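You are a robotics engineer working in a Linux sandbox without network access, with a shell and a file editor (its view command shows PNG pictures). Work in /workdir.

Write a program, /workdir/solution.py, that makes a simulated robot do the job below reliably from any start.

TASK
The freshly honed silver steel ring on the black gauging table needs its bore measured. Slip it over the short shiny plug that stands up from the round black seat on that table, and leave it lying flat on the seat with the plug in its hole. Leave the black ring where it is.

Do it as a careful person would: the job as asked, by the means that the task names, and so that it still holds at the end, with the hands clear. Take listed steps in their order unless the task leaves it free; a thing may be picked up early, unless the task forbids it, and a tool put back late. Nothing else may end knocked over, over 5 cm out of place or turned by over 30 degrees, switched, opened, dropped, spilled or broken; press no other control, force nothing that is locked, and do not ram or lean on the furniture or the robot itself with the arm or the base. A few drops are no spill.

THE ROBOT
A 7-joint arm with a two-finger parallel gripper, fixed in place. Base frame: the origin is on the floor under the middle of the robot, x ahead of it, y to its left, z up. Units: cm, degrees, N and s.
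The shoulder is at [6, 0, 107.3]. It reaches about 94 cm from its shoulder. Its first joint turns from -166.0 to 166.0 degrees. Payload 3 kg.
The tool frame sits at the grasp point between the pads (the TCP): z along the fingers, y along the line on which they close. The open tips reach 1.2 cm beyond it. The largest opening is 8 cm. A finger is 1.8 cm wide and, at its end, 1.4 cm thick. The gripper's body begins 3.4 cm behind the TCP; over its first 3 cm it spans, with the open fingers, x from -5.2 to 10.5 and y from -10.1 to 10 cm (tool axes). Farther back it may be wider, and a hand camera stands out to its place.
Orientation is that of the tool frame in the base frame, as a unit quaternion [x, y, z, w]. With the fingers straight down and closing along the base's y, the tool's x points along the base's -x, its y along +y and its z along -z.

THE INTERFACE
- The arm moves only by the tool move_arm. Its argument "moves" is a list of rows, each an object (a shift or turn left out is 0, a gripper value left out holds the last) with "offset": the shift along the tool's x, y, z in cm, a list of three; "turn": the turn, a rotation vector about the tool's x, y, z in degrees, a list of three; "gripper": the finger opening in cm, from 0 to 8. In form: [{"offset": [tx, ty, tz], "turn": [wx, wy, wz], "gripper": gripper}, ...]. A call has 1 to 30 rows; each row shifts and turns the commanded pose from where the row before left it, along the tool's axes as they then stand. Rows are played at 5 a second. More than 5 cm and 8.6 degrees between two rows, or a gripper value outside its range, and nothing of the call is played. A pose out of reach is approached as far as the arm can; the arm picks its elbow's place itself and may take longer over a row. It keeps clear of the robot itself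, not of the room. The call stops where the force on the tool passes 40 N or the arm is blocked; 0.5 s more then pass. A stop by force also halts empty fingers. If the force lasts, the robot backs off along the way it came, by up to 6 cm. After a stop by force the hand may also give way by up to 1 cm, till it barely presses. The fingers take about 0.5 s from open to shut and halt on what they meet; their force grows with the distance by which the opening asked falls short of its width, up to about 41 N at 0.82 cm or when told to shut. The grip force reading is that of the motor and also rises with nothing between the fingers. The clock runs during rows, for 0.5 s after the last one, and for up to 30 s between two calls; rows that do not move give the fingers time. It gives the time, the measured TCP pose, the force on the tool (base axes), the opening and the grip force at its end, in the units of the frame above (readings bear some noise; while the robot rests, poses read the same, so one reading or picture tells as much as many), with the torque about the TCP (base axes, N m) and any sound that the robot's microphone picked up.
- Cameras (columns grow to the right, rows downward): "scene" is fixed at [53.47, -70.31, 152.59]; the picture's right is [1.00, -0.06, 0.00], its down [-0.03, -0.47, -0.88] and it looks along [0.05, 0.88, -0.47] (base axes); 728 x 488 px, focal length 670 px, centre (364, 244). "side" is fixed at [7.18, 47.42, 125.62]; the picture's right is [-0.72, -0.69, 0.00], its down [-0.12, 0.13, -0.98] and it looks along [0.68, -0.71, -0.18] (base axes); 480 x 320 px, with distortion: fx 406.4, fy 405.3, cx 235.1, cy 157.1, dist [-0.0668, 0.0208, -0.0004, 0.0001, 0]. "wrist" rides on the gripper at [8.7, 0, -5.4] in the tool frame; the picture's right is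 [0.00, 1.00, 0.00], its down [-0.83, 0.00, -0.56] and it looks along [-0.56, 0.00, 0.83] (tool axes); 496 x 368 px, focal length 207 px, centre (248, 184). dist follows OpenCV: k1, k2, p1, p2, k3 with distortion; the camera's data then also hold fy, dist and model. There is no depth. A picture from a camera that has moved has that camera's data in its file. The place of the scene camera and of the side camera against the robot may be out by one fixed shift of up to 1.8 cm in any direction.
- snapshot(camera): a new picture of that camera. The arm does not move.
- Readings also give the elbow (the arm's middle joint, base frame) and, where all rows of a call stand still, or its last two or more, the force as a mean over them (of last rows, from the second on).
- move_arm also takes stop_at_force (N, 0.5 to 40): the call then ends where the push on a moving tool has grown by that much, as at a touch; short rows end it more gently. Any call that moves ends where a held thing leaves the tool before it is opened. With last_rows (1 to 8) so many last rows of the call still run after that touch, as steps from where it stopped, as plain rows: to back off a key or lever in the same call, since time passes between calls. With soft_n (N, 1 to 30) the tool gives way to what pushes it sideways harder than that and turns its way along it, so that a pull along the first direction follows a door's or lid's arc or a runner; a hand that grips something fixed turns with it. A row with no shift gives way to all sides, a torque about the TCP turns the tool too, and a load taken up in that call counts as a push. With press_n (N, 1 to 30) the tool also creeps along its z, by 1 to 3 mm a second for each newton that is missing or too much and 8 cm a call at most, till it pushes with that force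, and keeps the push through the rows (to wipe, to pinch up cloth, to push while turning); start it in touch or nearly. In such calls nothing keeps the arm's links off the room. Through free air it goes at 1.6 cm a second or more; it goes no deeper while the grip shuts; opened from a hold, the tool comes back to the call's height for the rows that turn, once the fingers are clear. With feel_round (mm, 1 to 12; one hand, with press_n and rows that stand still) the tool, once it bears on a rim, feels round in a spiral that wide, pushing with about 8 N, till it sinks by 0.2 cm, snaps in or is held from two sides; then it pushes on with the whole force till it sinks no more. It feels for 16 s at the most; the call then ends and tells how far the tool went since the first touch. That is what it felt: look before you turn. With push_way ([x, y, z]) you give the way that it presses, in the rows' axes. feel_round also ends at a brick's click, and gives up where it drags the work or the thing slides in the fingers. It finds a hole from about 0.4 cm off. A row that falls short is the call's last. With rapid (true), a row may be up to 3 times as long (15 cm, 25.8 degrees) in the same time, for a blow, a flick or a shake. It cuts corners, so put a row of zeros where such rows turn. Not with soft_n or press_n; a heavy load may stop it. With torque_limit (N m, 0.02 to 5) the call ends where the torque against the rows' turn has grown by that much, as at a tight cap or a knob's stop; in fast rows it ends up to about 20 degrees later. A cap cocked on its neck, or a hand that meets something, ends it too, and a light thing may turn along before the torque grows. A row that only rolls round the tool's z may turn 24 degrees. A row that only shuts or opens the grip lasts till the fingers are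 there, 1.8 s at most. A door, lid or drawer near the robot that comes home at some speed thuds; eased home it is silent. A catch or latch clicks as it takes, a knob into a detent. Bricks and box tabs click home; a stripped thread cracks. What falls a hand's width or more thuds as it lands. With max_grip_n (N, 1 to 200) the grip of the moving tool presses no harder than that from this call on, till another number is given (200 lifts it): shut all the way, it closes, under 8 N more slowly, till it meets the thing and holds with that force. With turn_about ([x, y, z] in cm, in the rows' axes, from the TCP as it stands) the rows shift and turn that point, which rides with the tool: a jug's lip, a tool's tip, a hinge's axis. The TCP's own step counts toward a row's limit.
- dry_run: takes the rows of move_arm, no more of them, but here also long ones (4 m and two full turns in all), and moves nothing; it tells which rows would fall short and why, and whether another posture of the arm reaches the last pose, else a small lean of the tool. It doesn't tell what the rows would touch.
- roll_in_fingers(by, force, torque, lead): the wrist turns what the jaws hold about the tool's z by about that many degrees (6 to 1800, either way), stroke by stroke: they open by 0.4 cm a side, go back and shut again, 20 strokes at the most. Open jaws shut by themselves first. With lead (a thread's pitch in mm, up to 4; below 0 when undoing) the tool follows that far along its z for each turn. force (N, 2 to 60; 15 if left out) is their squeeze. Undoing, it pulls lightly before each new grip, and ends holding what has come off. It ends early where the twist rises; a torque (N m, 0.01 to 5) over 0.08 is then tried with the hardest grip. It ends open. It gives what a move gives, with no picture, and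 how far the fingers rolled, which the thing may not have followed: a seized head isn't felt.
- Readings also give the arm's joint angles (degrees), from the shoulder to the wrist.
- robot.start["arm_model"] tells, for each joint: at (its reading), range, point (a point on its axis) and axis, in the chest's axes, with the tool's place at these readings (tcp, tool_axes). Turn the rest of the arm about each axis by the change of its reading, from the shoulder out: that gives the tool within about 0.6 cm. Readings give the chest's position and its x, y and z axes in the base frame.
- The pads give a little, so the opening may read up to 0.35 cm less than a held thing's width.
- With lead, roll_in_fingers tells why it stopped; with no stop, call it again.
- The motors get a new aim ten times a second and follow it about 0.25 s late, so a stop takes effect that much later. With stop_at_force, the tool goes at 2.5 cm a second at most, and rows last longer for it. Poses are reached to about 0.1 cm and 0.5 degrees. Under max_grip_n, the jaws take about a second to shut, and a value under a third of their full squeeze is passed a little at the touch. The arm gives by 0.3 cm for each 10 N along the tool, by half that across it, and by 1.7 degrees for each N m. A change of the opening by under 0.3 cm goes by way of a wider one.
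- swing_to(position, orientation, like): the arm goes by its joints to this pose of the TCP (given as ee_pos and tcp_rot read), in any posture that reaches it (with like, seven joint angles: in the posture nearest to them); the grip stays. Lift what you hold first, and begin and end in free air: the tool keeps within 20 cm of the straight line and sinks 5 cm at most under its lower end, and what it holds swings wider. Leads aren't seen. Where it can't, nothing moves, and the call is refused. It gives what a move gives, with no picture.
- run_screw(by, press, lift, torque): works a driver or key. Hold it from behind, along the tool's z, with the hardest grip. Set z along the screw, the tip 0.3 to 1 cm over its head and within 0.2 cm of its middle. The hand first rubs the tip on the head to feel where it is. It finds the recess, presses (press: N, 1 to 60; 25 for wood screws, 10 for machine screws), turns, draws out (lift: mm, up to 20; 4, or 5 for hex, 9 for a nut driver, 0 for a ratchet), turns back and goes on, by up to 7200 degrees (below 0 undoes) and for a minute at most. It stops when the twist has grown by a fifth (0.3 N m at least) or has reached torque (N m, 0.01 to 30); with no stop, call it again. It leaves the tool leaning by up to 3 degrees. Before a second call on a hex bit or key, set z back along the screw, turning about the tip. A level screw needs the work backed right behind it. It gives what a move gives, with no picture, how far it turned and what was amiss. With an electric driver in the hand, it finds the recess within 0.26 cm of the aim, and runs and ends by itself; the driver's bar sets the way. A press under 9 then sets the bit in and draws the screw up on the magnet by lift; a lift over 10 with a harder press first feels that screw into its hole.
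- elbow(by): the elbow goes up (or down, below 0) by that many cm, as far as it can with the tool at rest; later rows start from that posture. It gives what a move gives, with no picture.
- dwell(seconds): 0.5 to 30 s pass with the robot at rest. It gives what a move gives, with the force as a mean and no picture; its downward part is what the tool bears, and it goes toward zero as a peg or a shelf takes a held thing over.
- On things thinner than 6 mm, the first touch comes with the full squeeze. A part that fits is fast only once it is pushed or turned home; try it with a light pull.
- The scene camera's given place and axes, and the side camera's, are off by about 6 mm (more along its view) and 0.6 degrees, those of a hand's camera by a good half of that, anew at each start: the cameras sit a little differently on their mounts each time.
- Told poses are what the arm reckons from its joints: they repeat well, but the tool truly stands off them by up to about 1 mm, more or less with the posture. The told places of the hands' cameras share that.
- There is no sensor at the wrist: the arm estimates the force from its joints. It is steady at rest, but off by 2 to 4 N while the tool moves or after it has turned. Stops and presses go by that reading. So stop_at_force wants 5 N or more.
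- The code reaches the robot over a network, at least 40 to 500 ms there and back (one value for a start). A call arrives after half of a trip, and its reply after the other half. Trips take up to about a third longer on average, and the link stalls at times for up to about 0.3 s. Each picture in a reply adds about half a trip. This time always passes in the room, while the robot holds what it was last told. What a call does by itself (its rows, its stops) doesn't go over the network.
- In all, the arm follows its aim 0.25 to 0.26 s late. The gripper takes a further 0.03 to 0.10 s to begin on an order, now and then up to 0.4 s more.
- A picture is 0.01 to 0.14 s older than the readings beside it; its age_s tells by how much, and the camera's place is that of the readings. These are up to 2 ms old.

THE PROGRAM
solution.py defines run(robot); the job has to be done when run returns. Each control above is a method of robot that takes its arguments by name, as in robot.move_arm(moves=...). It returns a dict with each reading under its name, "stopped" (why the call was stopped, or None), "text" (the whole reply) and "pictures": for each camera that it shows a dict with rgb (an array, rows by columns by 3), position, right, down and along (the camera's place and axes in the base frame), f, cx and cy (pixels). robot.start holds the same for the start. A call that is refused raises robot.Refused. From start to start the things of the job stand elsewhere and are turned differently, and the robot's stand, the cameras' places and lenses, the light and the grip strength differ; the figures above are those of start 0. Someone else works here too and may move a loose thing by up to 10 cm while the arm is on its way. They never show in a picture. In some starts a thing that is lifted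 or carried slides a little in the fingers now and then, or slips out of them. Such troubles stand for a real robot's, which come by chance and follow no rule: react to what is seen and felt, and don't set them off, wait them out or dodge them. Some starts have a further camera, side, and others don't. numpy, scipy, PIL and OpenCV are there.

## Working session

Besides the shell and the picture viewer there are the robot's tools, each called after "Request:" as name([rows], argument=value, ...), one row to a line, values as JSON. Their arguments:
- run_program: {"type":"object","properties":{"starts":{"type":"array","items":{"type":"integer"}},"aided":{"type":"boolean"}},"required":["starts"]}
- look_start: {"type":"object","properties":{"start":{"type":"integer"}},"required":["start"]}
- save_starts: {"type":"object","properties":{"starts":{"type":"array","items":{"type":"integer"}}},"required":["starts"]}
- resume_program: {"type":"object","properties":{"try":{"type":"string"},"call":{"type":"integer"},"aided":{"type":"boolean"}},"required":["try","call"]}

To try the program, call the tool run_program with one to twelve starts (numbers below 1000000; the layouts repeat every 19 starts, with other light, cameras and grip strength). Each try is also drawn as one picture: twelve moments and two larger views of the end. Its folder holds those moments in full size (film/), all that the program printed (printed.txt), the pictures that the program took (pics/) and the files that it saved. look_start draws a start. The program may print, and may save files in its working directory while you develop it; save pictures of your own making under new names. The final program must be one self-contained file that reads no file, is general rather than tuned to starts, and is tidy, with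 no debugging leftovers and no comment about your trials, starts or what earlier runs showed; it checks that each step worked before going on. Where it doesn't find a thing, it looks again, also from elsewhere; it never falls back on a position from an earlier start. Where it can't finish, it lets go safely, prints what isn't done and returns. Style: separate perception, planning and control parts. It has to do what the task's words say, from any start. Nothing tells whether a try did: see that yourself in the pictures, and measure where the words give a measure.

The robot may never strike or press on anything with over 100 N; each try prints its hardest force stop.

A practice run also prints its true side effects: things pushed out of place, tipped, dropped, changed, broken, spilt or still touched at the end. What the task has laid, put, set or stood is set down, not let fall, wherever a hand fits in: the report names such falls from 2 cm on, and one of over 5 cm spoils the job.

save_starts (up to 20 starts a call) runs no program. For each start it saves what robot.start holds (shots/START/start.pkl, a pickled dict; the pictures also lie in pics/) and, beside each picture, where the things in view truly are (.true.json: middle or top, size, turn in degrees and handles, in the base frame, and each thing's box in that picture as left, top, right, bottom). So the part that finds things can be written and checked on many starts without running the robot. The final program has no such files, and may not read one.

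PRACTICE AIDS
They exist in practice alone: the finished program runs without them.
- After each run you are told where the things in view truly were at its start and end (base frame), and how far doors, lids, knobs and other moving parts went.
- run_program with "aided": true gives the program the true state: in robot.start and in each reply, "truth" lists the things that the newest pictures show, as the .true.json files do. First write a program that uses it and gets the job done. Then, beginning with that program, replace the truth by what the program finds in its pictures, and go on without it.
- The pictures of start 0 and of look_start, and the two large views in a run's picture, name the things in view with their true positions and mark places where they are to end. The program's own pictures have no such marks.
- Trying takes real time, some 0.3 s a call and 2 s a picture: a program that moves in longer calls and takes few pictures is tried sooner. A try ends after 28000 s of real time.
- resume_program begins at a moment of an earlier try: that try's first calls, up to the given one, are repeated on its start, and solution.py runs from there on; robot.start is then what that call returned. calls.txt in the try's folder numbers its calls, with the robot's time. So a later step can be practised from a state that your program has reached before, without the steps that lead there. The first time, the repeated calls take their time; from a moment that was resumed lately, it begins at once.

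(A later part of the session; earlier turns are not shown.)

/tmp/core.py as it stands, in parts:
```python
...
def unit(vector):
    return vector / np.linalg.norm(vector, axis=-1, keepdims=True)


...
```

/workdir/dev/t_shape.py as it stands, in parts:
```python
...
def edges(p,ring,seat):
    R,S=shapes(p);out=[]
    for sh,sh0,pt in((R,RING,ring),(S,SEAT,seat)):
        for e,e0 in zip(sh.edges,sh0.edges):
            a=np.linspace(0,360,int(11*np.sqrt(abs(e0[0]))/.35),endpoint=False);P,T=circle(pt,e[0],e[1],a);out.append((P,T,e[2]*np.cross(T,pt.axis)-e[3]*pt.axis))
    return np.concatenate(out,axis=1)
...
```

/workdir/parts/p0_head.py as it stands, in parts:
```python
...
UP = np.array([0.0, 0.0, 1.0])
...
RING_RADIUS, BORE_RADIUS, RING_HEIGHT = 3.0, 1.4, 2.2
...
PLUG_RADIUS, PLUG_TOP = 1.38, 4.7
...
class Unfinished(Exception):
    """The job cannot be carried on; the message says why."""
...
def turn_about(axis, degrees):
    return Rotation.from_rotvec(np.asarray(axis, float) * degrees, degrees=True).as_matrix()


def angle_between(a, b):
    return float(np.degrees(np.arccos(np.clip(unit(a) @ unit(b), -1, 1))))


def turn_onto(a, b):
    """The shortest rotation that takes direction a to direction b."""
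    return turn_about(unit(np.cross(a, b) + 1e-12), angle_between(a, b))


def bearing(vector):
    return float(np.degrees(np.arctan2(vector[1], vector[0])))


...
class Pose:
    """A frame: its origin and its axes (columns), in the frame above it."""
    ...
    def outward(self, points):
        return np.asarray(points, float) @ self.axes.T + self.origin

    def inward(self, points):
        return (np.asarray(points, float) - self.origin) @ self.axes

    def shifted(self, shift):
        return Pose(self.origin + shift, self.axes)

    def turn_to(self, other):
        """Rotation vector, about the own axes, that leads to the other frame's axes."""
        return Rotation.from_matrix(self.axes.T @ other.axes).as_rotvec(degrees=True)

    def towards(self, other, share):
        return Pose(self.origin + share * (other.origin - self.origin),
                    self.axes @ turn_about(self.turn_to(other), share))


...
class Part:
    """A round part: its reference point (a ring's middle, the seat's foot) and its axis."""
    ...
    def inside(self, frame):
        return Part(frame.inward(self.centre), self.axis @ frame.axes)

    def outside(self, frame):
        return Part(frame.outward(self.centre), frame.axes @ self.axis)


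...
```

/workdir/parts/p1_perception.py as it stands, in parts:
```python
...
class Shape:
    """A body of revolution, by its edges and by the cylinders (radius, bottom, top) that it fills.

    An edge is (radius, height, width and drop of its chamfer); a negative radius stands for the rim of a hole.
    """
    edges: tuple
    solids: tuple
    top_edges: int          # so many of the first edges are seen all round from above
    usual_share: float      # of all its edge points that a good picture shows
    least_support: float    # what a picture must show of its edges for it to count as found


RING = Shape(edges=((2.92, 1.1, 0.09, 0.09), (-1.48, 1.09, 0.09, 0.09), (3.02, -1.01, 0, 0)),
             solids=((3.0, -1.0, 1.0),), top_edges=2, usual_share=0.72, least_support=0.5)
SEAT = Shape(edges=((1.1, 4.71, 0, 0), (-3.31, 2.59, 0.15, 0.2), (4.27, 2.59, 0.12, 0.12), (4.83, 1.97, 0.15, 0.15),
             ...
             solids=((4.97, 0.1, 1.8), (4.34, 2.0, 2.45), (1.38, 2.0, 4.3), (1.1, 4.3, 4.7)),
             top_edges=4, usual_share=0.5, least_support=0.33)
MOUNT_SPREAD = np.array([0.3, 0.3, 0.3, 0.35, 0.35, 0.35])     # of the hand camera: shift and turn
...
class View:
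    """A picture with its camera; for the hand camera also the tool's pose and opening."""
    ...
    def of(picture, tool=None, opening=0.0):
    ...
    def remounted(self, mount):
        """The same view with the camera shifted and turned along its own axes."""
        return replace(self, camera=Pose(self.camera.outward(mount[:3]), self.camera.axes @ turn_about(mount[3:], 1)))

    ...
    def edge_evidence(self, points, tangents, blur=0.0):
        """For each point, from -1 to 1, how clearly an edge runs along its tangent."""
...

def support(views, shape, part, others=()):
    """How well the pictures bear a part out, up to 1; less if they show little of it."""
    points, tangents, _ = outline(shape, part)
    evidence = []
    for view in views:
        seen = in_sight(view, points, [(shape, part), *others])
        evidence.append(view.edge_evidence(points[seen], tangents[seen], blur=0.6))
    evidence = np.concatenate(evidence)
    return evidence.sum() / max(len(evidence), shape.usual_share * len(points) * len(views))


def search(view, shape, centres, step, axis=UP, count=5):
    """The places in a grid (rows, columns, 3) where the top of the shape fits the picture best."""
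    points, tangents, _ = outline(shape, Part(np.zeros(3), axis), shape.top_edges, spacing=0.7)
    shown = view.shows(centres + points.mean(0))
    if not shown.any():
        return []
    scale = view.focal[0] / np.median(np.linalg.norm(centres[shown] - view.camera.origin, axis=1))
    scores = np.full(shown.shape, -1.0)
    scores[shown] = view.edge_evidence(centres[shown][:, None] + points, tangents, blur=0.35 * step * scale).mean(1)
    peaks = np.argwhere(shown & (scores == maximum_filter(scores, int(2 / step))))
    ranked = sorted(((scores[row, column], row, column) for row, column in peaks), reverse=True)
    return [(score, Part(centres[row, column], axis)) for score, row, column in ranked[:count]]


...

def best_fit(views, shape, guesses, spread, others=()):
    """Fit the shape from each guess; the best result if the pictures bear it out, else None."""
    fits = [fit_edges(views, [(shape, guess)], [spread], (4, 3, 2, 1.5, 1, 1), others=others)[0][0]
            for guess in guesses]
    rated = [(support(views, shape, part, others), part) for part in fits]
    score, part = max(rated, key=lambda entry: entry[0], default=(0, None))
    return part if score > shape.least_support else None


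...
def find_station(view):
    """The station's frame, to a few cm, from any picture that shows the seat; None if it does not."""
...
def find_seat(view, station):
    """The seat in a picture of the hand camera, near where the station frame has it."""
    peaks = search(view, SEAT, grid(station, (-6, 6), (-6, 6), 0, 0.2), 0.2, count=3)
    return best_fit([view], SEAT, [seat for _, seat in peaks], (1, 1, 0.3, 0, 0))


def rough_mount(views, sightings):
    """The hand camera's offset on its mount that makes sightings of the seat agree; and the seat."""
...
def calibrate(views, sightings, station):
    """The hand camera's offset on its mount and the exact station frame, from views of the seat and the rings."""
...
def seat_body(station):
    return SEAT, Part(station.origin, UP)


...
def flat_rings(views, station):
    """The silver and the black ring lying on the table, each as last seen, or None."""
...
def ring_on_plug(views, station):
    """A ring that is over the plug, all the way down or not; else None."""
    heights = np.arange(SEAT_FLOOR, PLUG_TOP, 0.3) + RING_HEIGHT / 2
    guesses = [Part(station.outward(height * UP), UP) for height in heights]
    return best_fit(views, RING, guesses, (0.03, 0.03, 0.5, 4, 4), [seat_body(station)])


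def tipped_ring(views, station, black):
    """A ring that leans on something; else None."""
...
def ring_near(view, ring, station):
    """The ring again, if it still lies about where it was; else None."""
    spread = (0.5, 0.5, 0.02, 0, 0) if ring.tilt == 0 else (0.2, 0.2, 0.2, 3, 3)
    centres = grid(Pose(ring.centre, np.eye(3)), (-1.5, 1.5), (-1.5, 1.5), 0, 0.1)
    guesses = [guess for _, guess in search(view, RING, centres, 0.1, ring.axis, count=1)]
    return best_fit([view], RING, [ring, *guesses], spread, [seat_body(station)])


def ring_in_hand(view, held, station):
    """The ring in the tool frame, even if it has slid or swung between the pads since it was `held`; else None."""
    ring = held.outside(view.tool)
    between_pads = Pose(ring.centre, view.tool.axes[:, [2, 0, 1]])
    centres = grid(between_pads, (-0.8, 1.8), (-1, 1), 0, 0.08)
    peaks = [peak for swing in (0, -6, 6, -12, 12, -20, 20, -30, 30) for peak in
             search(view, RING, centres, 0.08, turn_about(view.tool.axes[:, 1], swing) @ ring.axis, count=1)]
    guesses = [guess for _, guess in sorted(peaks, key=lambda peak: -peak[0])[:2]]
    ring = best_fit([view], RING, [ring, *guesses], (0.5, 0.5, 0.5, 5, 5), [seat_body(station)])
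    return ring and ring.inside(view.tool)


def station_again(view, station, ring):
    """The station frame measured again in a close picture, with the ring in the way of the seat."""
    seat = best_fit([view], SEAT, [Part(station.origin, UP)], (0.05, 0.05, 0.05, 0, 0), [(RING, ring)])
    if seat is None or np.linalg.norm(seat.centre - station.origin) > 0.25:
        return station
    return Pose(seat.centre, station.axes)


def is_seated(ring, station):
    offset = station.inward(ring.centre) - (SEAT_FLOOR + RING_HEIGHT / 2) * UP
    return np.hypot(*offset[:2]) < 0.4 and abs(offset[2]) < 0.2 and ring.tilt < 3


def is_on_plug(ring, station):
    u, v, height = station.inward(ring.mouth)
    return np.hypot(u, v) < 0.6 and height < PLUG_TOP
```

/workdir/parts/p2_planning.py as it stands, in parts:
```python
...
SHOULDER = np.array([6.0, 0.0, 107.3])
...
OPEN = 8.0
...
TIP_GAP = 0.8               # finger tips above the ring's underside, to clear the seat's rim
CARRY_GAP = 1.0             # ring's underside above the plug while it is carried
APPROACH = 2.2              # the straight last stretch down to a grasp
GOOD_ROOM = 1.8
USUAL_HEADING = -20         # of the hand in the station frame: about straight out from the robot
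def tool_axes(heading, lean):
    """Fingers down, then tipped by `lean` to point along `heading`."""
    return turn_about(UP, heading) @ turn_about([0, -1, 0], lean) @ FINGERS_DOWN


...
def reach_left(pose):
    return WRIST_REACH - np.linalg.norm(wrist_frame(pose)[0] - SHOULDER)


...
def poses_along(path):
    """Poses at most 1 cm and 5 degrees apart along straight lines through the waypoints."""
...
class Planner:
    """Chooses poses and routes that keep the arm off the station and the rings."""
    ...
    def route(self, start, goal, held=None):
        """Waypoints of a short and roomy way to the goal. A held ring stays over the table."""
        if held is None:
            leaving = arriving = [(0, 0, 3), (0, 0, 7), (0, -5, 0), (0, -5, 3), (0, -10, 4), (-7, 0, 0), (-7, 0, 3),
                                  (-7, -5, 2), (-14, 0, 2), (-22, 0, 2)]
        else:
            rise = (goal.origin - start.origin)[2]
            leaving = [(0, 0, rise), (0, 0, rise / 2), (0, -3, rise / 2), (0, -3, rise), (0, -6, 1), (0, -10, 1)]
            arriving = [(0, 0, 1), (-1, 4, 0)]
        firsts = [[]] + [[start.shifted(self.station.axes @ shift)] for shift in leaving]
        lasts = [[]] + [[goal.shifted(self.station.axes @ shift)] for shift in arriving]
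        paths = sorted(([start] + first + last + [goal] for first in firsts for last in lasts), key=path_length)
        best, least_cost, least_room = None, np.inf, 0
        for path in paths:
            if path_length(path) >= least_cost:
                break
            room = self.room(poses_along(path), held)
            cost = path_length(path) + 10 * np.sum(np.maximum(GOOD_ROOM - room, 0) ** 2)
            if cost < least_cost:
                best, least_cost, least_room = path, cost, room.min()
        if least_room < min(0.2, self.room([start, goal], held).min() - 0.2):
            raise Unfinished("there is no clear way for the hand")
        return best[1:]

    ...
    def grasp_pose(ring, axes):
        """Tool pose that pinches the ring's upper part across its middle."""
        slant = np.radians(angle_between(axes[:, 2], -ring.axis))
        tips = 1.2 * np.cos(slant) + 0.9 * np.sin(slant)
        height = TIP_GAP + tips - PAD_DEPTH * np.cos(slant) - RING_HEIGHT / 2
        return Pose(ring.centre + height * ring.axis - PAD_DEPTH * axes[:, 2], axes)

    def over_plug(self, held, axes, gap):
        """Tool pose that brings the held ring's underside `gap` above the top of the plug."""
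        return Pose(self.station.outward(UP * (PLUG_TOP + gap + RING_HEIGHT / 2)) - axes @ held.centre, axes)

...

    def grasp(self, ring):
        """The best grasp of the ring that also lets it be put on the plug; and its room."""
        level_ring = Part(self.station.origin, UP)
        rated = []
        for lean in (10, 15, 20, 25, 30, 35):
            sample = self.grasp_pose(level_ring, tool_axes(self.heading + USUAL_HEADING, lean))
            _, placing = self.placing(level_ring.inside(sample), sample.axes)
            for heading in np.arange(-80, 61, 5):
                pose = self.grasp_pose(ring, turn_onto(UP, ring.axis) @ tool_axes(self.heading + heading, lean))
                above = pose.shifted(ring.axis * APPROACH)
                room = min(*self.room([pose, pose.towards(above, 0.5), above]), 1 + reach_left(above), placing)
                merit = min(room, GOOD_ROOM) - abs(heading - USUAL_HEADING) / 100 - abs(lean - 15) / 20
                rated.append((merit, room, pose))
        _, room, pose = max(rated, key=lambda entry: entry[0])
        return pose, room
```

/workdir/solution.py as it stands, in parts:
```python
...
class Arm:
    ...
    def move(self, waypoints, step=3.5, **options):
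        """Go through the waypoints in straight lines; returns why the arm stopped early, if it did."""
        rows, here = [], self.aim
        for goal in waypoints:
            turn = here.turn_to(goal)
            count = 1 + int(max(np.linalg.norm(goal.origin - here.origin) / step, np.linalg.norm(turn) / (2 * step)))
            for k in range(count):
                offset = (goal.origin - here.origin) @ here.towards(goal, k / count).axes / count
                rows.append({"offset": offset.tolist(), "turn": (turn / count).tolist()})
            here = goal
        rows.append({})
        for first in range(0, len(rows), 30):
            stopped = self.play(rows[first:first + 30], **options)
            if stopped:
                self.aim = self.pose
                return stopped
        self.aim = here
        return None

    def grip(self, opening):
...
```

View /tmp/a.png

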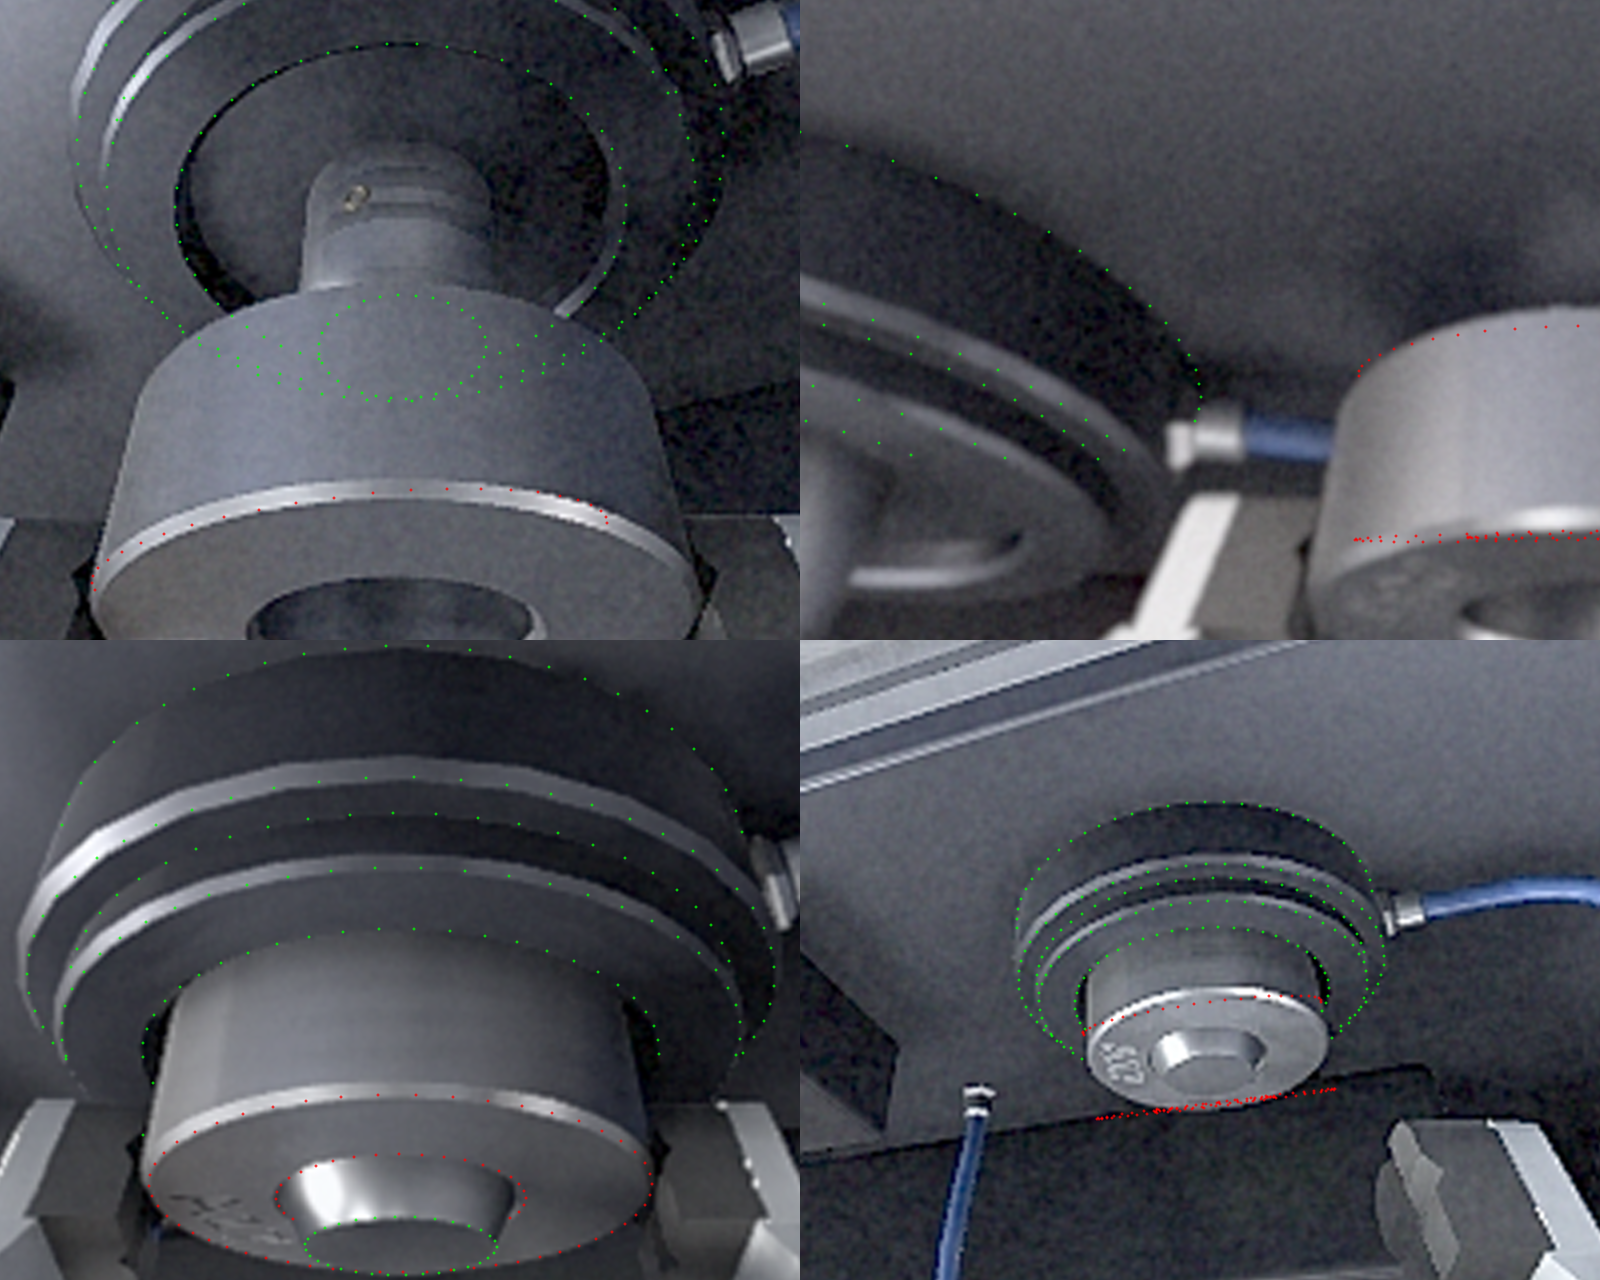

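```bash
cd /workdir/parts; python3 - <<'EOF'
s=open('p1_perception.py').read()
s=s.replace('''    usual_share: float      # of all its edge points that a good picture shows
''','').replace(' usual_share=0.72,','').replace(' usual_share=0.5,','').replace('shape.usual_share *','0.5 *')
s=s.replace('''def support(''','''def openness(view, top, axis):
    """1 for a face seen from above, falling to 0 edge-on, where any straight line would pass for its rim."""
    return np.clip(unit(view.camera.origin - top) @ axis / 0.14, 0, 1)


def support(''')
s=s.replace('''        evidence.append(view.edge_evidence(points[seen], tangents[seen], blur=0.6))
''','''        evidence.append(view.edge_evidence(points[seen], tangents[seen], blur=0.6)
                        * openness(view, points[:12].mean(0) , part.axis))
'''.replace('points[:12].mean(0) ','part.centre + shape.edges[0][1] * part.axis'))
s=s.replace('''    peaks = np.argwhere(''','''    scores *= openness(view, centres + points.mean(0), axis)
    peaks = np.argwhere(''')
s=s.replace('''peaks = np.argwhere(shown & (scores ==''','''peaks = np.argwhere((scores > 0) & (scores ==''').replace('scores = np.full(shown.shape, -1.0)','scores = np.zeros(shown.shape)')
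open('p1_perception.py','w').write(s)
EOF
cd ../dev; OMP_NUM_THREADS=1 python3 t_perc.py | grep -v '^ m' | grep -v sight
```

```text
 near [ 0.05  0.05 -0.02] [0.75] 0.05 0.1 [0.70] 0.05 0.3 [0.71] 0.10 0.2 seat [-0.01 -0.01  0.  ] [0.71] 0.05 0.1 [0.75] 0.06 0.1 [0.74] 0.08 0.4 [0.56] 0.02 0.1
 final [0.   0.01 3.08] 0.2 True flat None t 10.7
 near [-0.06 -0.04  0.02] [0.73] 0.10 0.4 [0.68] 0.06 0.3 [0.76] 0.10 0.4 seat [ 0.   -0.03  0.  ] [0.78] 0.08 0.4 [0.80] 0.06 0.5 [0.80] 0.03 0.5 [0.57] 0.08 0.2
 final [0.   0.01 3.15] 0.9 True flat None t 9.6
 near [-0.04 -0.01  0.01] [0.79] 0.08 0.1 [0.71] 0.05 0.2 [0.75] 0.08 0.2 seat [ 0.01 -0.   -0.  ] [0.75] 0.06 0.1 [0.76] 0.03 0.2 [0.76] 0.07 0.0 [0.77] 0.04 0.2
 final [-0.   -0.    3.14] 0.6 True flat None t 10.2
 near [-0.06 -0.03  0.04] [0.81] 0.03 0.3 [0.79] 0.02 0.4 [0.78] 0.05 0.8 seat [0.01 0.   0.01] [0.82] 0.06 0.9 [0.82] 0.05 0.9 [0.83] 0.08 0.8 [0.69] 0.07 0.3
 final [0.   0.01 3.09] 0.4 True flat None t 9.7
 near [-0.08  0.03 -0.  ] [0.79] 0.10 0.3 [0.77] 0.11 0.3 [0.80] 0.04 0.2 seat [-0.01  0.01 -0.01] [0.81] 0.09 0.3 [0.82] 0.13 0.2 [0.82] 0.14 0.1 [0.62] 0.03 0.3
 final [0.01 0.04 3.09] 1.2 True flat None t 9.9
 near [-0.01 -0.03  0.  ] [0.73] 0.08 0.3 [0.73] 0.11 0.3 [0.75] 0.06 0.2 seat [-0.03  0.01  0.07] [0.78] 0.05 0.2 [0.80] 0.02 0.2 [0.80] 0.05 0.2 [0.68] 0.06 0.2
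 final [-0.   -0.    3.06] 0.2 True flat None t 9.9
 near [-0.07  0.02 -0.01] [0.79] 0.06 0.1 [0.72] 0.07 0.2 [0.78] 0.04 0.9 seat [-0.03 -0.02  0.  ] [0.78] 0.05 0.9 [0.80] 0.07 0.9 [0.80] 0.06 1.0 [0.65] 0.03 0.1
 final [-0.   -0.    3.07] 0.4 True flat None t 10.9
 near [-0.04 -0.02 -0.  ] [0.78] 0.08 0.1 [0.77] 0.12 0.5 [0.79] 0.09 0.5 seat [ 0.   -0.02  0.02] [0.81] 0.07 0.5 [0.83] 0.09 0.6 [0.83] 0.08 0.6 [0.63] 0.06 0.1
 final [ 0.   -0.    3.09] 0.6 True flat None t 9.7
 near [-0.06  0.02  0.01] [0.80] 0.06 0.3 [0.78] 0.08 0.2 [0.79] 0.08 0.4 seat [-0.01  0.    0.02] [0.81] 0.08 0.4 [0.82] 0.04 0.4 [0.82] 0.11 0.6 [0.61] 0.02 0.2
 final [-0.   -0.    3.14] 0.8 True flat None t 9.6
 near [-0.04  0.01 -0.  ] [0.77] 0.09 0.3 [0.75] 0.04 0.2 [0.75] 0.08 0.3 seat [0.01 0.   0.01] [0.78] 0.05 0.3 [0.79] 0.05 0.4 [0.80] 0.05 0.3 [0.70] 0.03 0.2
 final [ 0.   -0.    3.09] 0.3 True flat None t 9.4
 near [0.02 0.01 0.02] [0.66] 0.06 0.5 [0.59] 0.05 0.8 [0.68] 0.11 1.6 seat [ 0.02 -0.    0.02] [0.68] 0.09 1.5 [0.69] 0.15 1.6 [0.68] 0.10 1.6 [0.65] 0.11 0.2
 final [-0.   -0.    3.12] 1.5 True flat None t 12.4
 near [ 0.02  0.   -0.  ] [0.80] 0.06 0.4 [0.79] 0.05 0.3 [0.78] 0.09 0.3 seat [ 0.02  0.   -0.01] [0.80] 0.10 0.3 [0.81] 0.05 0.3 [0.82] 0.03 0.4 [0.60] 0.01 0.3
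 final [0.   0.   3.09] 0.9 True flat None t 9.1
```

```bash
cd /workdir/parts; python3 - <<'EOF'
s=open('p1_perception.py').read()
s=s.replace('''    least_support: float    # what a picture must show of its edges for it to count as found
''','').replace(', least_support=0.5)',')').replace(''',
             top_edges=4, least_support=0.33)''',', top_edges=4)').replace('top_edges: int          #','top_edges: int      #')
s=s.replace('def best_fit(views, shape, guesses, spread, others=()):','def best_fit(views, shape, guesses, spread, others=(), least=0.5):').replace('shape.least_support','least')
s=s.replace('(1, 1, 0.3, 0, 0))\n\n\ndef rough','(1, 1, 0.3, 0, 0), least=0.33)\n\n\ndef rough')
s=s.replace('(0.5, 0.5, 0.5, 5, 5), [seat_body(station)])','(0.5, 0.5, 0.5, 5, 5), [seat_body(station)], least=0.42)')
s=s.replace('(0.05, 0.05, 0.05, 0, 0), [(RING, ring)])','(0.05, 0.05, 0.05, 0, 0), [(RING, ring)], least=0.4)')
open('p1_perception.py','w').write(s)
s=open('p2_planning.py').read()
s=s.replace('CARRY_GAP = 1.0 ','CARRY_GAP = 1.3 ')
a=s.index('    def grasp(self, ring)')
s=s[:a]+'''    def grasp(self, ring, failed=()):
        """The best grasp of the ring that also lets it be put on the plug, unlike those that have failed."""
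        level_ring = Part(self.station.origin, UP)
        rated = []
        for lean in (5, 10, 15, 20, 25):
            sample = self.grasp_pose(level_ring, tool_axes(self.heading + USUAL_HEADING, lean))
            _, placing = self.placing(level_ring.inside(sample), sample.axes)
            for heading in np.arange(-80, 61, 5):
                pose = self.grasp_pose(ring, turn_onto(UP, ring.axis) @ tool_axes(self.heading + heading, lean))
                above = pose.shifted(ring.axis * APPROACH)
                room = min(*self.room([pose, pose.towards(above, 0.5), above]), 1 + reach_left(above), placing)
                merit = min(room, GOOD_ROOM) - abs(heading - USUAL_HEADING) / 100 - abs(lean - 15) / 20
                merit -= sum(np.linalg.norm(pose.origin - other.origin) < 1.5
                             and np.linalg.norm(pose.turn_to(other)) < 14 for other in failed)
                if room > 0:
                    rated.append((merit, pose))
        return max(rated, key=lambda entry: entry[0], default=(0, None))[1]
'''
s+='''

def levelled(pose, held):
    """The tool pose turned about the held ring's mouth so that the ring lies level."""
    axes = turn_onto(pose.axes @ held.axis, UP) @ pose.axes
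    return Pose(pose.outward(held.mouth) - axes @ held.mouth, axes)


def lookouts(start):
    """Ways round the robot, at the hand's distance and height, to poses that look outwards."""
    offset = start.origin - SHOULDER
    last = bearing(offset)
    for heading in sorted((-50, 0, 50), key=lambda heading: abs(heading - last)):
        yield [Pose(SHOULDER + turn_about(UP, between - bearing(offset)) @ offset, tool_axes(between, 10))
               for between in np.linspace(last, heading, 6)[1:]]
        last = heading
'''
open('p2_planning.py','w').write(s)
EOF
cat > p3_control.py <<'EOF'


# ----------------------------------------------------------------------------
# Control
# ----------------------------------------------------------------------------

class Arm:
    """Guarded moves of the tool, the gripper and the latest readings."""

    def __init__(self, robot):
        self.robot = robot
        self.reading = robot.start

    @property
    def pose(self):
        return Pose(np.array(self.reading["ee_pos"], float), Rotation.from_quat(self.reading["tcp_rot"]).as_matrix())

    @property
    def opening(self):
        return self.reading["opening"]

    def play(self, rows, **options):
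        """Returns whether the rows ran to their end."""
        self.reading = self.robot.move_arm(moves=rows, **options)
        return not self.reading["stopped"]

    def move(self, waypoints, touch=12):
        """Go through the waypoints in straight lines, stopping at a touch. Returns whether the tool got there."""
        rows, here = [], self.pose
        for goal in waypoints:
            turn = here.turn_to(goal)
            count = 1 + int(max(np.linalg.norm(goal.origin - here.origin) / 3, np.linalg.norm(turn) / 6))
            for k in range(count):
                offset = (goal.origin - here.origin) @ here.towards(goal, k / count).axes / count
                rows.append({"offset": offset.tolist(), "turn": (turn / count).tolist()})
            here = goal
        rows.append({})
        if not all(self.play(rows[first:first + 30], stop_at_force=touch) for first in range(0, len(rows), 30)):
            return False
        return np.linalg.norm(self.pose.origin - here.origin) < 1 and np.linalg.norm(self.pose.turn_to(here)) < 4

    def shift(self, shift, touch=12):
        return self.move([self.pose.shifted(shift)], touch)

    def grip(self, opening):
        self.play([{"gripper": opening}, {}, {}])

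    def twist(self, about, rise=0.0, press=None):
        """Turn to and fro round the vertical through a point of the tool frame, rising or pressing down."""
        up = UP @ self.pose.axes
        turns = 3 * np.array([1, 1, -1, -1, -1, -1, 1, 1] * 3)
        rows = [{"turn": (turn * up).tolist(), "offset": (rise / len(turns) * up).tolist()} for turn in turns]
        options = {"press_n": press, "push_way": (-up).tolist()} if press else {"stop_at_force": 30}
        return self.play(rows, turn_about=about.tolist(), **options)
EOF
cat > p4_task.py <<'EOF'


# ----------------------------------------------------------------------------
# The job
# ----------------------------------------------------------------------------

# Places of the tool in the station frame, with its heading and lean.
FAR_VIEW = ((-22, -2, 18), -20, 10)
NEAR_VIEW = ((-6, 3, 12), -15, 5)
SURVEY_VIEWS = (FAR_VIEW, ((-7, 3, 12), -50, 15), ((-13, 3, 10), -10, 35), ((-6, 2, 11), 35, 15), NEAR_VIEW)
SEARCH_VIEWS = (NEAR_VIEW, ((-6, 2, 11), 35, 15), ((-7, 3, 12), -50, 15), ((-10, 10, 10), -20, 10), FAR_VIEW)
ATTEMPTS = 6


class Setback(Exception):
    """A step did not work; the message says which. The job goes on from a new look at the ring."""


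class Job:
    """Finds the ring, picks it up and works it over the plug, checking each step."""

    def __init__(self, robot):
        self.robot = robot
        self.arm = Arm(robot)
        self.mount = np.zeros(6)    # of the hand camera, against its told place
        self.station = None
        self.silver = self.black = None
        self.held = None            # the ring in the tool frame, while it is gripped
        self.picked_from = None
        self.failed_grasps = []

    def look(self):
        picture = self.robot.snapshot(camera="wrist")["pictures"]["wrist"]
        return View.of(picture, self.arm.pose, self.arm.opening).remounted(self.mount)

    def planner(self, *rings):
        return Planner(self.station, [ring for ring in (self.black, *rings) if ring is not None])

    def travel(self, goal):
        """Take a clear route to the goal; after a touch, draw back a little the way the hand came."""
        start = self.arm.pose
        route = self.planner(None if self.held else self.silver).route(start, goal, self.held)
        if route is None:
            raise Setback("there is no clear way for the hand")
        if not self.arm.move(route):
            passed = poses_along([start, *route])
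            index = np.argmin([np.linalg.norm(pose.origin - self.arm.pose.origin) for pose in passed])
            self.arm.move([passed[max(index - 3, 0)]])
            raise Setback("the hand was stopped on its way")

    def look_from(self, viewpoints):
        """Pictures from those of the viewpoints that the hand can get to."""
        for viewpoint in viewpoints:
            try:
                self.travel(self.planner().viewpoint(*viewpoint))
            except Setback:
                continue
            yield self.look()

    # Finding the station and the rings

    def overviews(self):
        """Pictures that may show the station: the fixed cameras' first, then the hand's from several places."""
        fixed = [camera for camera in ("scene", "side") if camera in self.robot.start["pictures"]]
        for camera in fixed:
            yield View.of(self.robot.start["pictures"][camera])
        start = self.arm.pose
        for way in lookouts(start):
            self.arm.move(way)
            yield self.look()
            for camera in fixed:
                yield View.of(self.robot.snapshot(camera=camera)["pictures"][camera])

    def survey(self):
        """Find the station, then measure it and the hand camera's mount from several sides."""
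        for overview in self.overviews():
            self.station = find_station(overview)
            if self.station is None:
                continue
            start, views, sightings = self.arm.pose, [], []
            for view in self.look_from(SURVEY_VIEWS):
                seat = find_seat(view, self.station)
                if seat is not None:
                    views.append(view)
                    sightings.append(seat)
                    self.station = Pose(seat.centre, self.station.axes)
            if len(views) >= 3:
                self.mount, self.station = calibrate(views, sightings, self.station)
                self.silver, self.black = flat_rings([view.remounted(self.mount) for view in views], self.station)
                return
            self.arm.move([self.planner().viewpoint(*FAR_VIEW), start])
        self.station = None
        raise Unfinished("the seat with its plug was not found")

    def find_ring(self):
        """Look for the silver ring from one place after another: on the plug, on the table or leaning."""
        views = []
        for view in self.look_from(SEARCH_VIEWS):
            views.append(view)
            silver, black = flat_rings([view], self.station)
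            self.black = black or self.black
            self.silver = ring_on_plug([view], self.station) or silver
            if self.silver is None and len(views) > 1:
                self.silver = tipped_ring(views, self.station, self.black)
            if self.silver is not None:
                return
        raise Unfinished("the silver ring is nowhere to be seen")

    # Handling the ring

    def see_held(self):
        """Check that the ring is still gripped and measure it anew; returns the picture and the ring."""
        for _ in range(3):
            if abs(self.arm.opening - 2 * RING_RADIUS) > 0.45:
                self.held = None
                raise Setback("the ring is not in the fingers")
            view = self.look()
            held = ring_in_hand(view, self.held, self.station)
            if held is not None:
                self.held = held
                return view, held.outside(view.tool)
            self.arm.play([{}])
        raise Setback("the ring cannot be made out between the fingers")

    def approach(self):
        """Bring the open hand over the ring, following it if it is moved; returns the grasp."""
        for _ in range(4):
            grasp = self.planner().grasp(self.silver, self.failed_grasps)
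            if grasp is None:
                raise Setback("there is no room for the fingers round the ring")
            self.failed_grasps.append(grasp)
            self.travel(grasp.shifted(APPROACH * self.silver.axis))
            self.failed_grasps.pop()
            view = self.look()
            ring, expected = ring_near(view, self.silver, self.station), self.silver
            if ring is None:
                raise Setback("the ring is no longer where it was")
            self.silver = ring
            if np.linalg.norm(ring.centre - expected.centre) < 0.3:
                return Planner.grasp_pose(ring, turn_onto(expected.axis, ring.axis) @ grasp.axes)
        raise Setback("the ring does not keep its place")

    def pick_up(self):
        grasp = self.approach()
        if not self.arm.move([grasp], touch=9):
            self.failed_grasps.append(grasp)
            raise Setback("the fingers met something beside the ring")
        self.arm.grip(0)
        self.held = self.silver.inside(self.arm.pose)
        _, ring = self.see_held()
        if is_on_plug(ring, self.station):
            self.pull_off()
        else:
            self.picked_from = self.arm.pose
            self.arm.shift(APPROACH * UP, touch=15)
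        self.see_held()

    def carry(self):
        """Bring the ring level over the plug, starting again where it slides in the fingers and touches."""
        for _ in range(3):
            axes, _ = self.planner().placing(self.held, self.arm.pose.axes)
            try:
                self.travel(self.planner().over_plug(self.held, axes, CARRY_GAP))
                return
            except Setback:
                self.see_held()
        raise Setback("the ring could not be brought over the plug")

    def line_up(self):
        """Lower the ring onto the plug's taper, with both measured in the same picture at each step."""
        for gap in (0.7, 0.25, -0.2):
            view, ring = self.see_held()
            self.station = station_again(view, self.station, ring)
            self.arm.move([self.planner().over_plug(self.held, levelled(view.tool, self.held).axes, gap)], touch=7)

    def work_down(self):
        """Ease the ring past the taper, then twist it down to the seat. Returns whether it got there.

        The fit is close and the ring swings between the pads, so it is levelled before each step: it would wedge.
        """
        lowest, stalls = np.inf, 0
        while stalls < 3:
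            view, ring = self.see_held()
            if is_seated(ring, self.station):
                return True
            depth = PLUG_TOP - self.station.inward(ring.mouth)[2]
            stalls = stalls + 1 if -depth > lowest - 0.06 else 0
            lowest = min(lowest, -depth)
            if ring.tilt > 2:
                self.arm.move([levelled(view.tool, self.held)], touch=10)
            elif depth < 0.75 and not stalls:
                self.arm.move([levelled(view.tool, self.held).shifted(-0.17 * UP)], touch=7)
            else:
                self.arm.twist(self.held.centre, press=6)
        return False

    def pull_off(self):
        """Twist the gripped ring up until it is clear of the plug."""
        for _ in range(3):
            _, ring = self.see_held()
            rise = PLUG_TOP + 0.7 - self.station.inward(ring.mouth)[2]
            if rise < 0.4:
                return
            self.arm.twist(self.held.centre, rise=rise)
        raise Setback("the ring sticks on the plug")

    def slip_over(self):
        for _ in range(3):
            self.line_up()
            if self.work_down():
                return
            self.pull_off()
        raise Setback("the ring does not go down over the plug")

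    def set_down(self):
        """Put a ring that hangs in the fingers back where it was picked up, or else on what lies below."""
        if self.picked_from is not None:
            route = self.planner().route(self.arm.pose, self.picked_from.shifted(APPROACH * UP), self.held)
            self.arm.move(route or [self.arm.pose])
        height = self.station.inward(self.arm.pose.outward(self.held.mouth))[2]
        self.arm.shift(-(height + 0.2) * UP, touch=7)

    def let_go(self):
        """Open the hand, once the ring rests on something, and lift it clear."""
        if self.held is not None and self.arm.opening > RING_HEIGHT:
            if not is_on_plug(self.held.outside(self.arm.pose), self.station):
                self.set_down()
            self.silver = self.held.outside(self.arm.pose)
        self.held = None
        self.arm.grip(OPEN)
        height = self.station.inward(self.arm.pose.origin)[2]
        if height < PLUG_TOP + 3:
            self.arm.shift(min(4, PLUG_TOP + 4 - height) * UP)

    def withdraw(self):
        if self.station is not None:
            self.let_go()
            route = self.planner(self.silver).route(self.arm.pose, self.planner().viewpoint(*FAR_VIEW))
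            self.arm.move(route or [self.arm.pose])

    def complete(self):
        self.survey()
        if self.silver is None:
            self.find_ring()
        trouble = "the ring does not lie flat on the seat"
        for _ in range(ATTEMPTS):
            try:
                self.pick_up()
                self.carry()
                self.slip_over()
            except Setback as setback:
                trouble = str(setback)
                print(f"Trying again: {trouble}.")
            self.let_go()
            self.find_ring()
            if is_seated(self.silver, self.station):
                return
        raise Unfinished(trouble)


def run(robot):
    job = Job(robot)
    try:
        job.complete()
        print("Done: the silver ring lies flat on the seat with the plug in its bore.")
    except (Unfinished, robot.Refused) as reason:
        print(f"Not done: the silver ring is not on the seat, because {reason}.")
    job.withdraw()
EOF
python3 - <<'EOF'
s=open('p2_planning.py').read()
s=s.replace('''            raise Unfinished("there is no clear way for the hand")
''','''            return None
''').replace('"""Waypoints of a short and roomy way to the goal. A held ring stays over the table."""','"""Waypoints of a short and roomy way to the goal, or None. A held ring stays over the table."""')
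open('p2_planning.py','w').write(s)
EOF
cat > dbg_trace.py <<'EOF'


import functools, time as _t
np.set_printoptions(precision=2, suppress=True)
_J = []
def _fmt(p):
    st = _J[0].station
    return None if p is None else f"{st.inward(p.centre)} tilt {p.tilt:.1f}"
def _wrap(cls, name, after):
    f = getattr(cls, name)
    @functools.wraps(f)
    def g(self, *a, **k):
        r = f(self, *a, **k); after(self, r, a, k); return r
    setattr(cls, name, g)
_wrap(Job, '__init__', lambda s, r, a, k: _J.append(s))
def _play(s, r, a, k):
    d = s.reading
    if not r or 'turn_about' in k: print('   play', d['time'], list(k), (d['stopped'] or '')[:90], 'F', d['ft_force'], 'open', d['opening'])
_wrap(Arm, 'play', _play)
_wrap(Job, 'survey', lambda s, r, a, k: print('survey', s.arm.reading['time'], s.mount, s.station.origin, round(bearing(s.station.axes[:, 0]), 1), 'silver', _fmt(s.silver), 'black', _fmt(s.black)))
_wrap(Job, 'find_ring', lambda s, r, a, k: print('find', s.arm.reading['time'], 'silver', _fmt(s.silver), 'black', _fmt(s.black)))
_wrap(Job, 'approach', lambda s, r, a, k: print('grasp', _fmt(s.silver), 'heading', round(bearing(-r.axes[:, 0]) - s.planner().heading), 'lean', round(angle_between(r.axes[:, 2], -UP)), 'room', s.planner().room([r])))
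_wrap(Job, 'see_held', lambda s, r, a, k: print('  held', s.arm.reading['time'], 'mouth', s.station.inward(r[1].mouth), f'tilt {r[1].tilt:.1f}', 'in tool', s.held.centre, 'Fz', s.arm.reading['ft_force'][2]))
EOF
cat > ../build.sh <<'EOF'
#!/bin/sh
cd /workdir/parts; cat p0_head.py p1_perception.py p2_planning.py p3_control.py p4_task.py "$@" > ../solution.py; python3 -m py_compile ../solution.py
EOF
chmod +x ../build.sh; ../build.sh dbg_trace.py
```

```text
(no output)
```

Request:
run_program(starts=[38,40,52])

```text
start 38: the program ran to its end; ended at 166 s after 61 calls; force stops 1, the hardest at 44 N; side effects: none; picture: runs/009_start38/film.png
truly, at the start (base frame, cm): honed ring middle [79.7, 12.8, 96.6], turned -87.0 degrees; air gauge nest top [86.1, 1.4, 97.5], turned 0.0 degrees
truly, at the end (base frame, cm): honed ring middle [86.1, 1.4, 98.6], turned -86.0 degrees; air gauge nest top [86.1, 1.4, 97.5], turned 0.0 degrees; gauge button middle [91.0, -12.8, 99.9], slid to -0.0 (shut 0.0, open 0.4); zero button middle [94.0, -20.2, 99.9], slid to -0.0 (shut 0.0, open 0.4); gauge air valve middle [75.2, -3.0, 76.6], turned to 0.0 degrees (shut 0.0, open 90.0); master ring middle [82.8, 22.5, 96.6], turned 0.0 degrees
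truly, parts that move: gauge button slides from 0 (shut) to 4 (open) mm: -0 at the start, -0 to -0 on the way, -0 at the end; zero button slides from 0 (shut) to 4 (open) mm: -0 at the start, -0 to -0 on the way, -0 at the end; gauge air valve turns from 0 (shut) to 90 (open) degrees: 0 at the start, 0 to 0 on the way, 0 at the end
survey 41.6 [-0.05 -0.05 -0.37  0.26  0.35  0.16] [86.22  1.58 95.64] 22.7 silver [-1.63 13.    1.1 ] tilt 0.0 black [ 5.01 20.73  1.1 ] tilt 0.0
grasp [-1.56 13.04  1.05] tilt 0.0 heading 50 lean 20 room [1.28]
   play 53.5 [] stopped in row 1: the force on the tool passed its limit at 44 N (the readings are from af F [3.4, 1.9, -2.6] open 6.72
Trying again: the ring is not in the fingers.
find 62.6 silver [-1.52 12.85  1.1 ] tilt 0.0 black [ 5.   20.68  1.1 ] tilt 0.0
grasp [-1.45 12.91  1.06] tilt 0.0 heading 40 lean 15 room [1.16]
   play 74.0 ['stop_at_force'] stopped in row 2: the force on the tool changed by as much as was asked; the commanded pos F [0.9, 3.3, -1.9] open 7.99
Trying again: the fingers met something beside the ring.
find 83.7 silver [-1.51 12.86  1.1 ] tilt 0.0 black [ 5.02 20.73  1.1 ] tilt 0.0
grasp [-1.43 12.86  1.06] tilt 0.0 heading 25 lean 15 room [0.82]
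   play 95.1 ['stop_at_force'] stopped in row 2: the force on the tool changed by as much as was asked; the commanded pos F [-0.6, 0.6, -0.2] open 7.99
Trying again: the fingers met something beside the ring.
find 107.9 silver [-1.53 12.83  1.1 ] tilt 0.0 black [ 4.97 20.68  1.1 ] tilt 0.0
grasp [-1.49 12.87  1.09] tilt 0.0 heading 10 lean 20 room [0.73]
  held 121.6 mouth [-1.5  12.98 -0.  ] tilt 0.2 in tool [0.14 0.12 1.12] Fz 1.6
  held 123.7 mouth [-1.43 12.94  2.14] tilt 0.2 in tool [0.17 0.1  1.18] Fz -5.6
  held 130.7 mouth [-0.11 -0.05  6.05] tilt 0.2 in tool [0.22 0.09 1.19] Fz -4.7
  held 132.5 mouth [-0.    0.01  5.41] tilt 0.3 in tool [0.22 0.07 1.16] Fz -1.9
  held 134.0 mouth [0.03 0.03 4.96] tilt 0.3 in tool [0.18 0.09 1.15] Fz -3.2
  held 135.5 mouth [ 0.04 -0.05  4.48] tilt 0.3 in tool [0.19 0.08 1.13] Fz -3.2
  held 137.1 mouth [ 0.04 -0.03  4.38] tilt 0.3 in tool [0.22 0.08 1.1 ] Fz -4.9
  held 138.5 mouth [-0.05 -0.05  4.24] tilt 0.2 in tool [0.22 0.07 1.11] Fz -1.4
  held 139.9 mouth [-0.05 -0.02  4.19] tilt 0.2 in tool [0.2  0.08 1.13] Fz 1.9
   play 145.9 ['turn_about', 'press_n', 'push_way']  F [1.8, 0.1, 1.8] open 5.98
  held 145.9 mouth [-0.1  -0.08  2.01] tilt 0.3 in tool [0.25 0.05 1.08] Fz 1.8
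find 155.4 silver [-0.   -0.01  3.11] tilt 0.8 black [ 4.99 20.71  1.1 ] tilt 0.0
Done: the silver ring lies flat on the seat with the plug in its bore.

start 40: the program ran to its end; ended at 101 s after 39 calls; force stops 0; side effects: none; picture: runs/009_start40/film.png
truly, at the start (base frame, cm): honed ring middle [53.4, -52.0, 96.6], turned -45.0 degrees; air gauge nest top [54.9, -59.9, 97.5], turned -45.0 degrees; master ring middle [58.0, -41.7, 96.6], turned -45.0 degrees
truly, at the end (base frame, cm): honed ring middle [54.9, -59.9, 98.6], turned -26.0 degrees; air gauge nest top [54.9, -59.9, 97.5], turned -45.0 degrees; gauge button middle [48.3, -73.4, 99.9], slid to -0.0 (shut 0.0, open 0.4); master ring middle [58.0, -41.7, 96.6], turned -45.0 degrees; zero button middle [45.1, -80.8, 99.9], slid to -0.0 (shut 0.0, open 0.4); gauge air valve middle [44.0, -55.3, 76.6], turned to 0.0 degrees (shut 0.0, open 90.0)
truly, parts that move: gauge button slides from 0 (shut) to 4 (open) mm: -0 at the start, -0 to -0 on the way, -0 at the end; gauge air valve turns from 0 (shut) to 90 (open) degrees: 0 at the start, 0 to 0 on the way, 0 at the end; zero button slides from 0 (shut) to 4 (open) mm: -0 at the start, -0 to -0 on the way, -0 at the end
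survey 42.6 [-0.1  -0.2   0.13  0.04 -0.02  0.24] [ 54.95 -59.82  95.54] -22.1 silver [-4.34  6.85  1.1 ] tilt 0.0 black [-3.88 18.12  1.1 ] tilt 0.0
grasp [-4.37  6.78  1.13] tilt 0.0 heading -30 lean 15 room [2.08]
  held 54.2 mouth [-4.29  6.9   0.02] tilt 0.2 in tool [0.14 0.1  1.14] Fz 1.3
  held 56.6 mouth [-4.33  6.87  2.2 ] tilt 0.3 in tool [0.18 0.09 1.1 ] Fz -4.2
  held 62.7 mouth [0.05 0.03 5.61] tilt 0.1 in tool [0.18 0.07 1.49] Fz -3.3
  held 64.6 mouth [ 0.01 -0.02  5.39] tilt 0.4 in tool [0.22 0.07 1.51] Fz -1.8
  held 66.7 mouth [-0.01 -0.    4.97] tilt 0.1 in tool [0.2  0.07 1.5 ] Fz -4.2
  held 68.6 mouth [0.01 0.01 4.5 ] tilt 0.1 in tool [0.21 0.07 1.47] Fz -3.0
  held 70.4 mouth [-0.06  0.08  4.4 ] tilt 0.1 in tool [0.23 0.08 1.49] Fz -3.8
  held 72.1 mouth [-0.02  0.03  4.21] tilt 0.4 in tool [0.22 0.11 1.47] Fz -1.8
  held 73.8 mouth [-0.03 -0.01  3.95] tilt 0.2 in tool [0.21 0.06 1.47] Fz -3.0
   play 79.9 ['turn_about', 'press_n', 'push_way']  F [-0.8, -0.5, 2.3] open 5.97
  held 79.9 mouth [ 0.07 -0.01  1.98] tilt 0.3 in tool [0.15 0.08 1.52] Fz 2.3
find 89.5 silver [0.   0.01 3.07] tilt 0.5 black [-3.85 18.18  1.02] tilt 0.0
Done: the silver ring lies flat on the seat with the plug in its bore.

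start 52: the program ran to its end; ended at 97 s after 39 calls; force stops 0; side effects: none; picture: runs/009_start52/film.png
truly, at the start (base frame, cm): honed ring middle [69.5, 10.2, 96.6], turned 0.0 degrees; air gauge nest top [76.1, 1.4, 97.5], turned 0.0 degrees; master ring middle [65.5, 20.7, 96.6], turned 0.0 degrees
truly, at the end (base frame, cm): honed ring middle [76.1, 1.4, 98.6], turned 20.0 degrees; air gauge nest top [76.1, 1.4, 97.5], turned 0.0 degrees; gauge button middle [81.0, -12.8, 99.9], slid to -0.0 (shut 0.0, open 0.4); zero button middle [84.0, -20.2, 99.9], slid to -0.0 (shut 0.0, open 0.4); master ring middle [65.5, 20.7, 96.6], turned 0.0 degrees; gauge air valve middle [65.2, -3.0, 76.6], turned to 0.0 degrees (shut 0.0, open 90.0)
truly, parts that move: gauge button slides from 0 (shut) to 4 (open) mm: -0 at the start, -0 to -0 on the way, -0 at the end; zero button slides from 0 (shut) to 4 (open) mm: -0 at the start, -0 to -0 on the way, -0 at the end; gauge air valve turns from 0 (shut) to 90 (open) degrees: 0 at the start, 0 to 0 on the way, 0 at the end
survey 40.0 [ 0.13 -0.17 -0.34  0.45 -0.22  0.66] [76.14  1.44 95.46] 21.6 silver [-2.91 10.63  1.1 ] tilt 0.0 black [-2.73 21.95  1.1 ] tilt 0.0
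grasp [-2.95 10.58  1.1 ] tilt 0.0 heading -40 lean 5 room [1.59]
  held 52.2 mouth [-2.87 10.61 -0.  ] tilt 0.1 in tool [0.06 0.13 1.05] Fz 0.2
  held 54.5 mouth [-2.93 10.62  2.19] tilt 0.2 in tool [0.08 0.1  1.04] Fz -5.0
  held 61.1 mouth [ 0.04 -0.01  5.96] tilt 0.3 in tool [0.02 0.13 1.03] Fz -2.4
  held 62.8 mouth [ 0.03 -0.02  5.41] tilt 0.3 in tool [0.03 0.12 1.03] Fz -4.2
  held 64.7 mouth [0.03 0.07 5.04] tilt 0.5 in tool [0.02 0.1  1.02] Fz -3.7
  held 66.6 mouth [-0.05 -0.01  4.45] tilt 0.2 in tool [0.01 0.1  1.03] Fz -3.2
  held 68.3 mouth [-0.07 -0.    4.29] tilt 0.4 in tool [0.05 0.12 0.99] Fz -5.4
  held 69.9 mouth [-0.01 -0.04  4.16] tilt 0.3 in tool [0.03 0.11 1.03] Fz -4.2
  held 71.4 mouth [-0.03 -0.02  3.93] tilt 0.4 in tool [0.05 0.09 0.99] Fz -0.7
   play 77.6 ['turn_about', 'press_n', 'push_way']  F [1.5, -0.2, 3.6] open 5.97
  held 77.6 mouth [-0.03 -0.02  1.98] tilt 0.2 in tool [0.05 0.11 1.03] Fz 3.6
find 86.2 silver [0.   0.   3.09] tilt 0.4 black [-2.73 21.95  1.1 ] tilt 0.0
Done: the silver ring lies flat on the seat with the plug in its bore.
```

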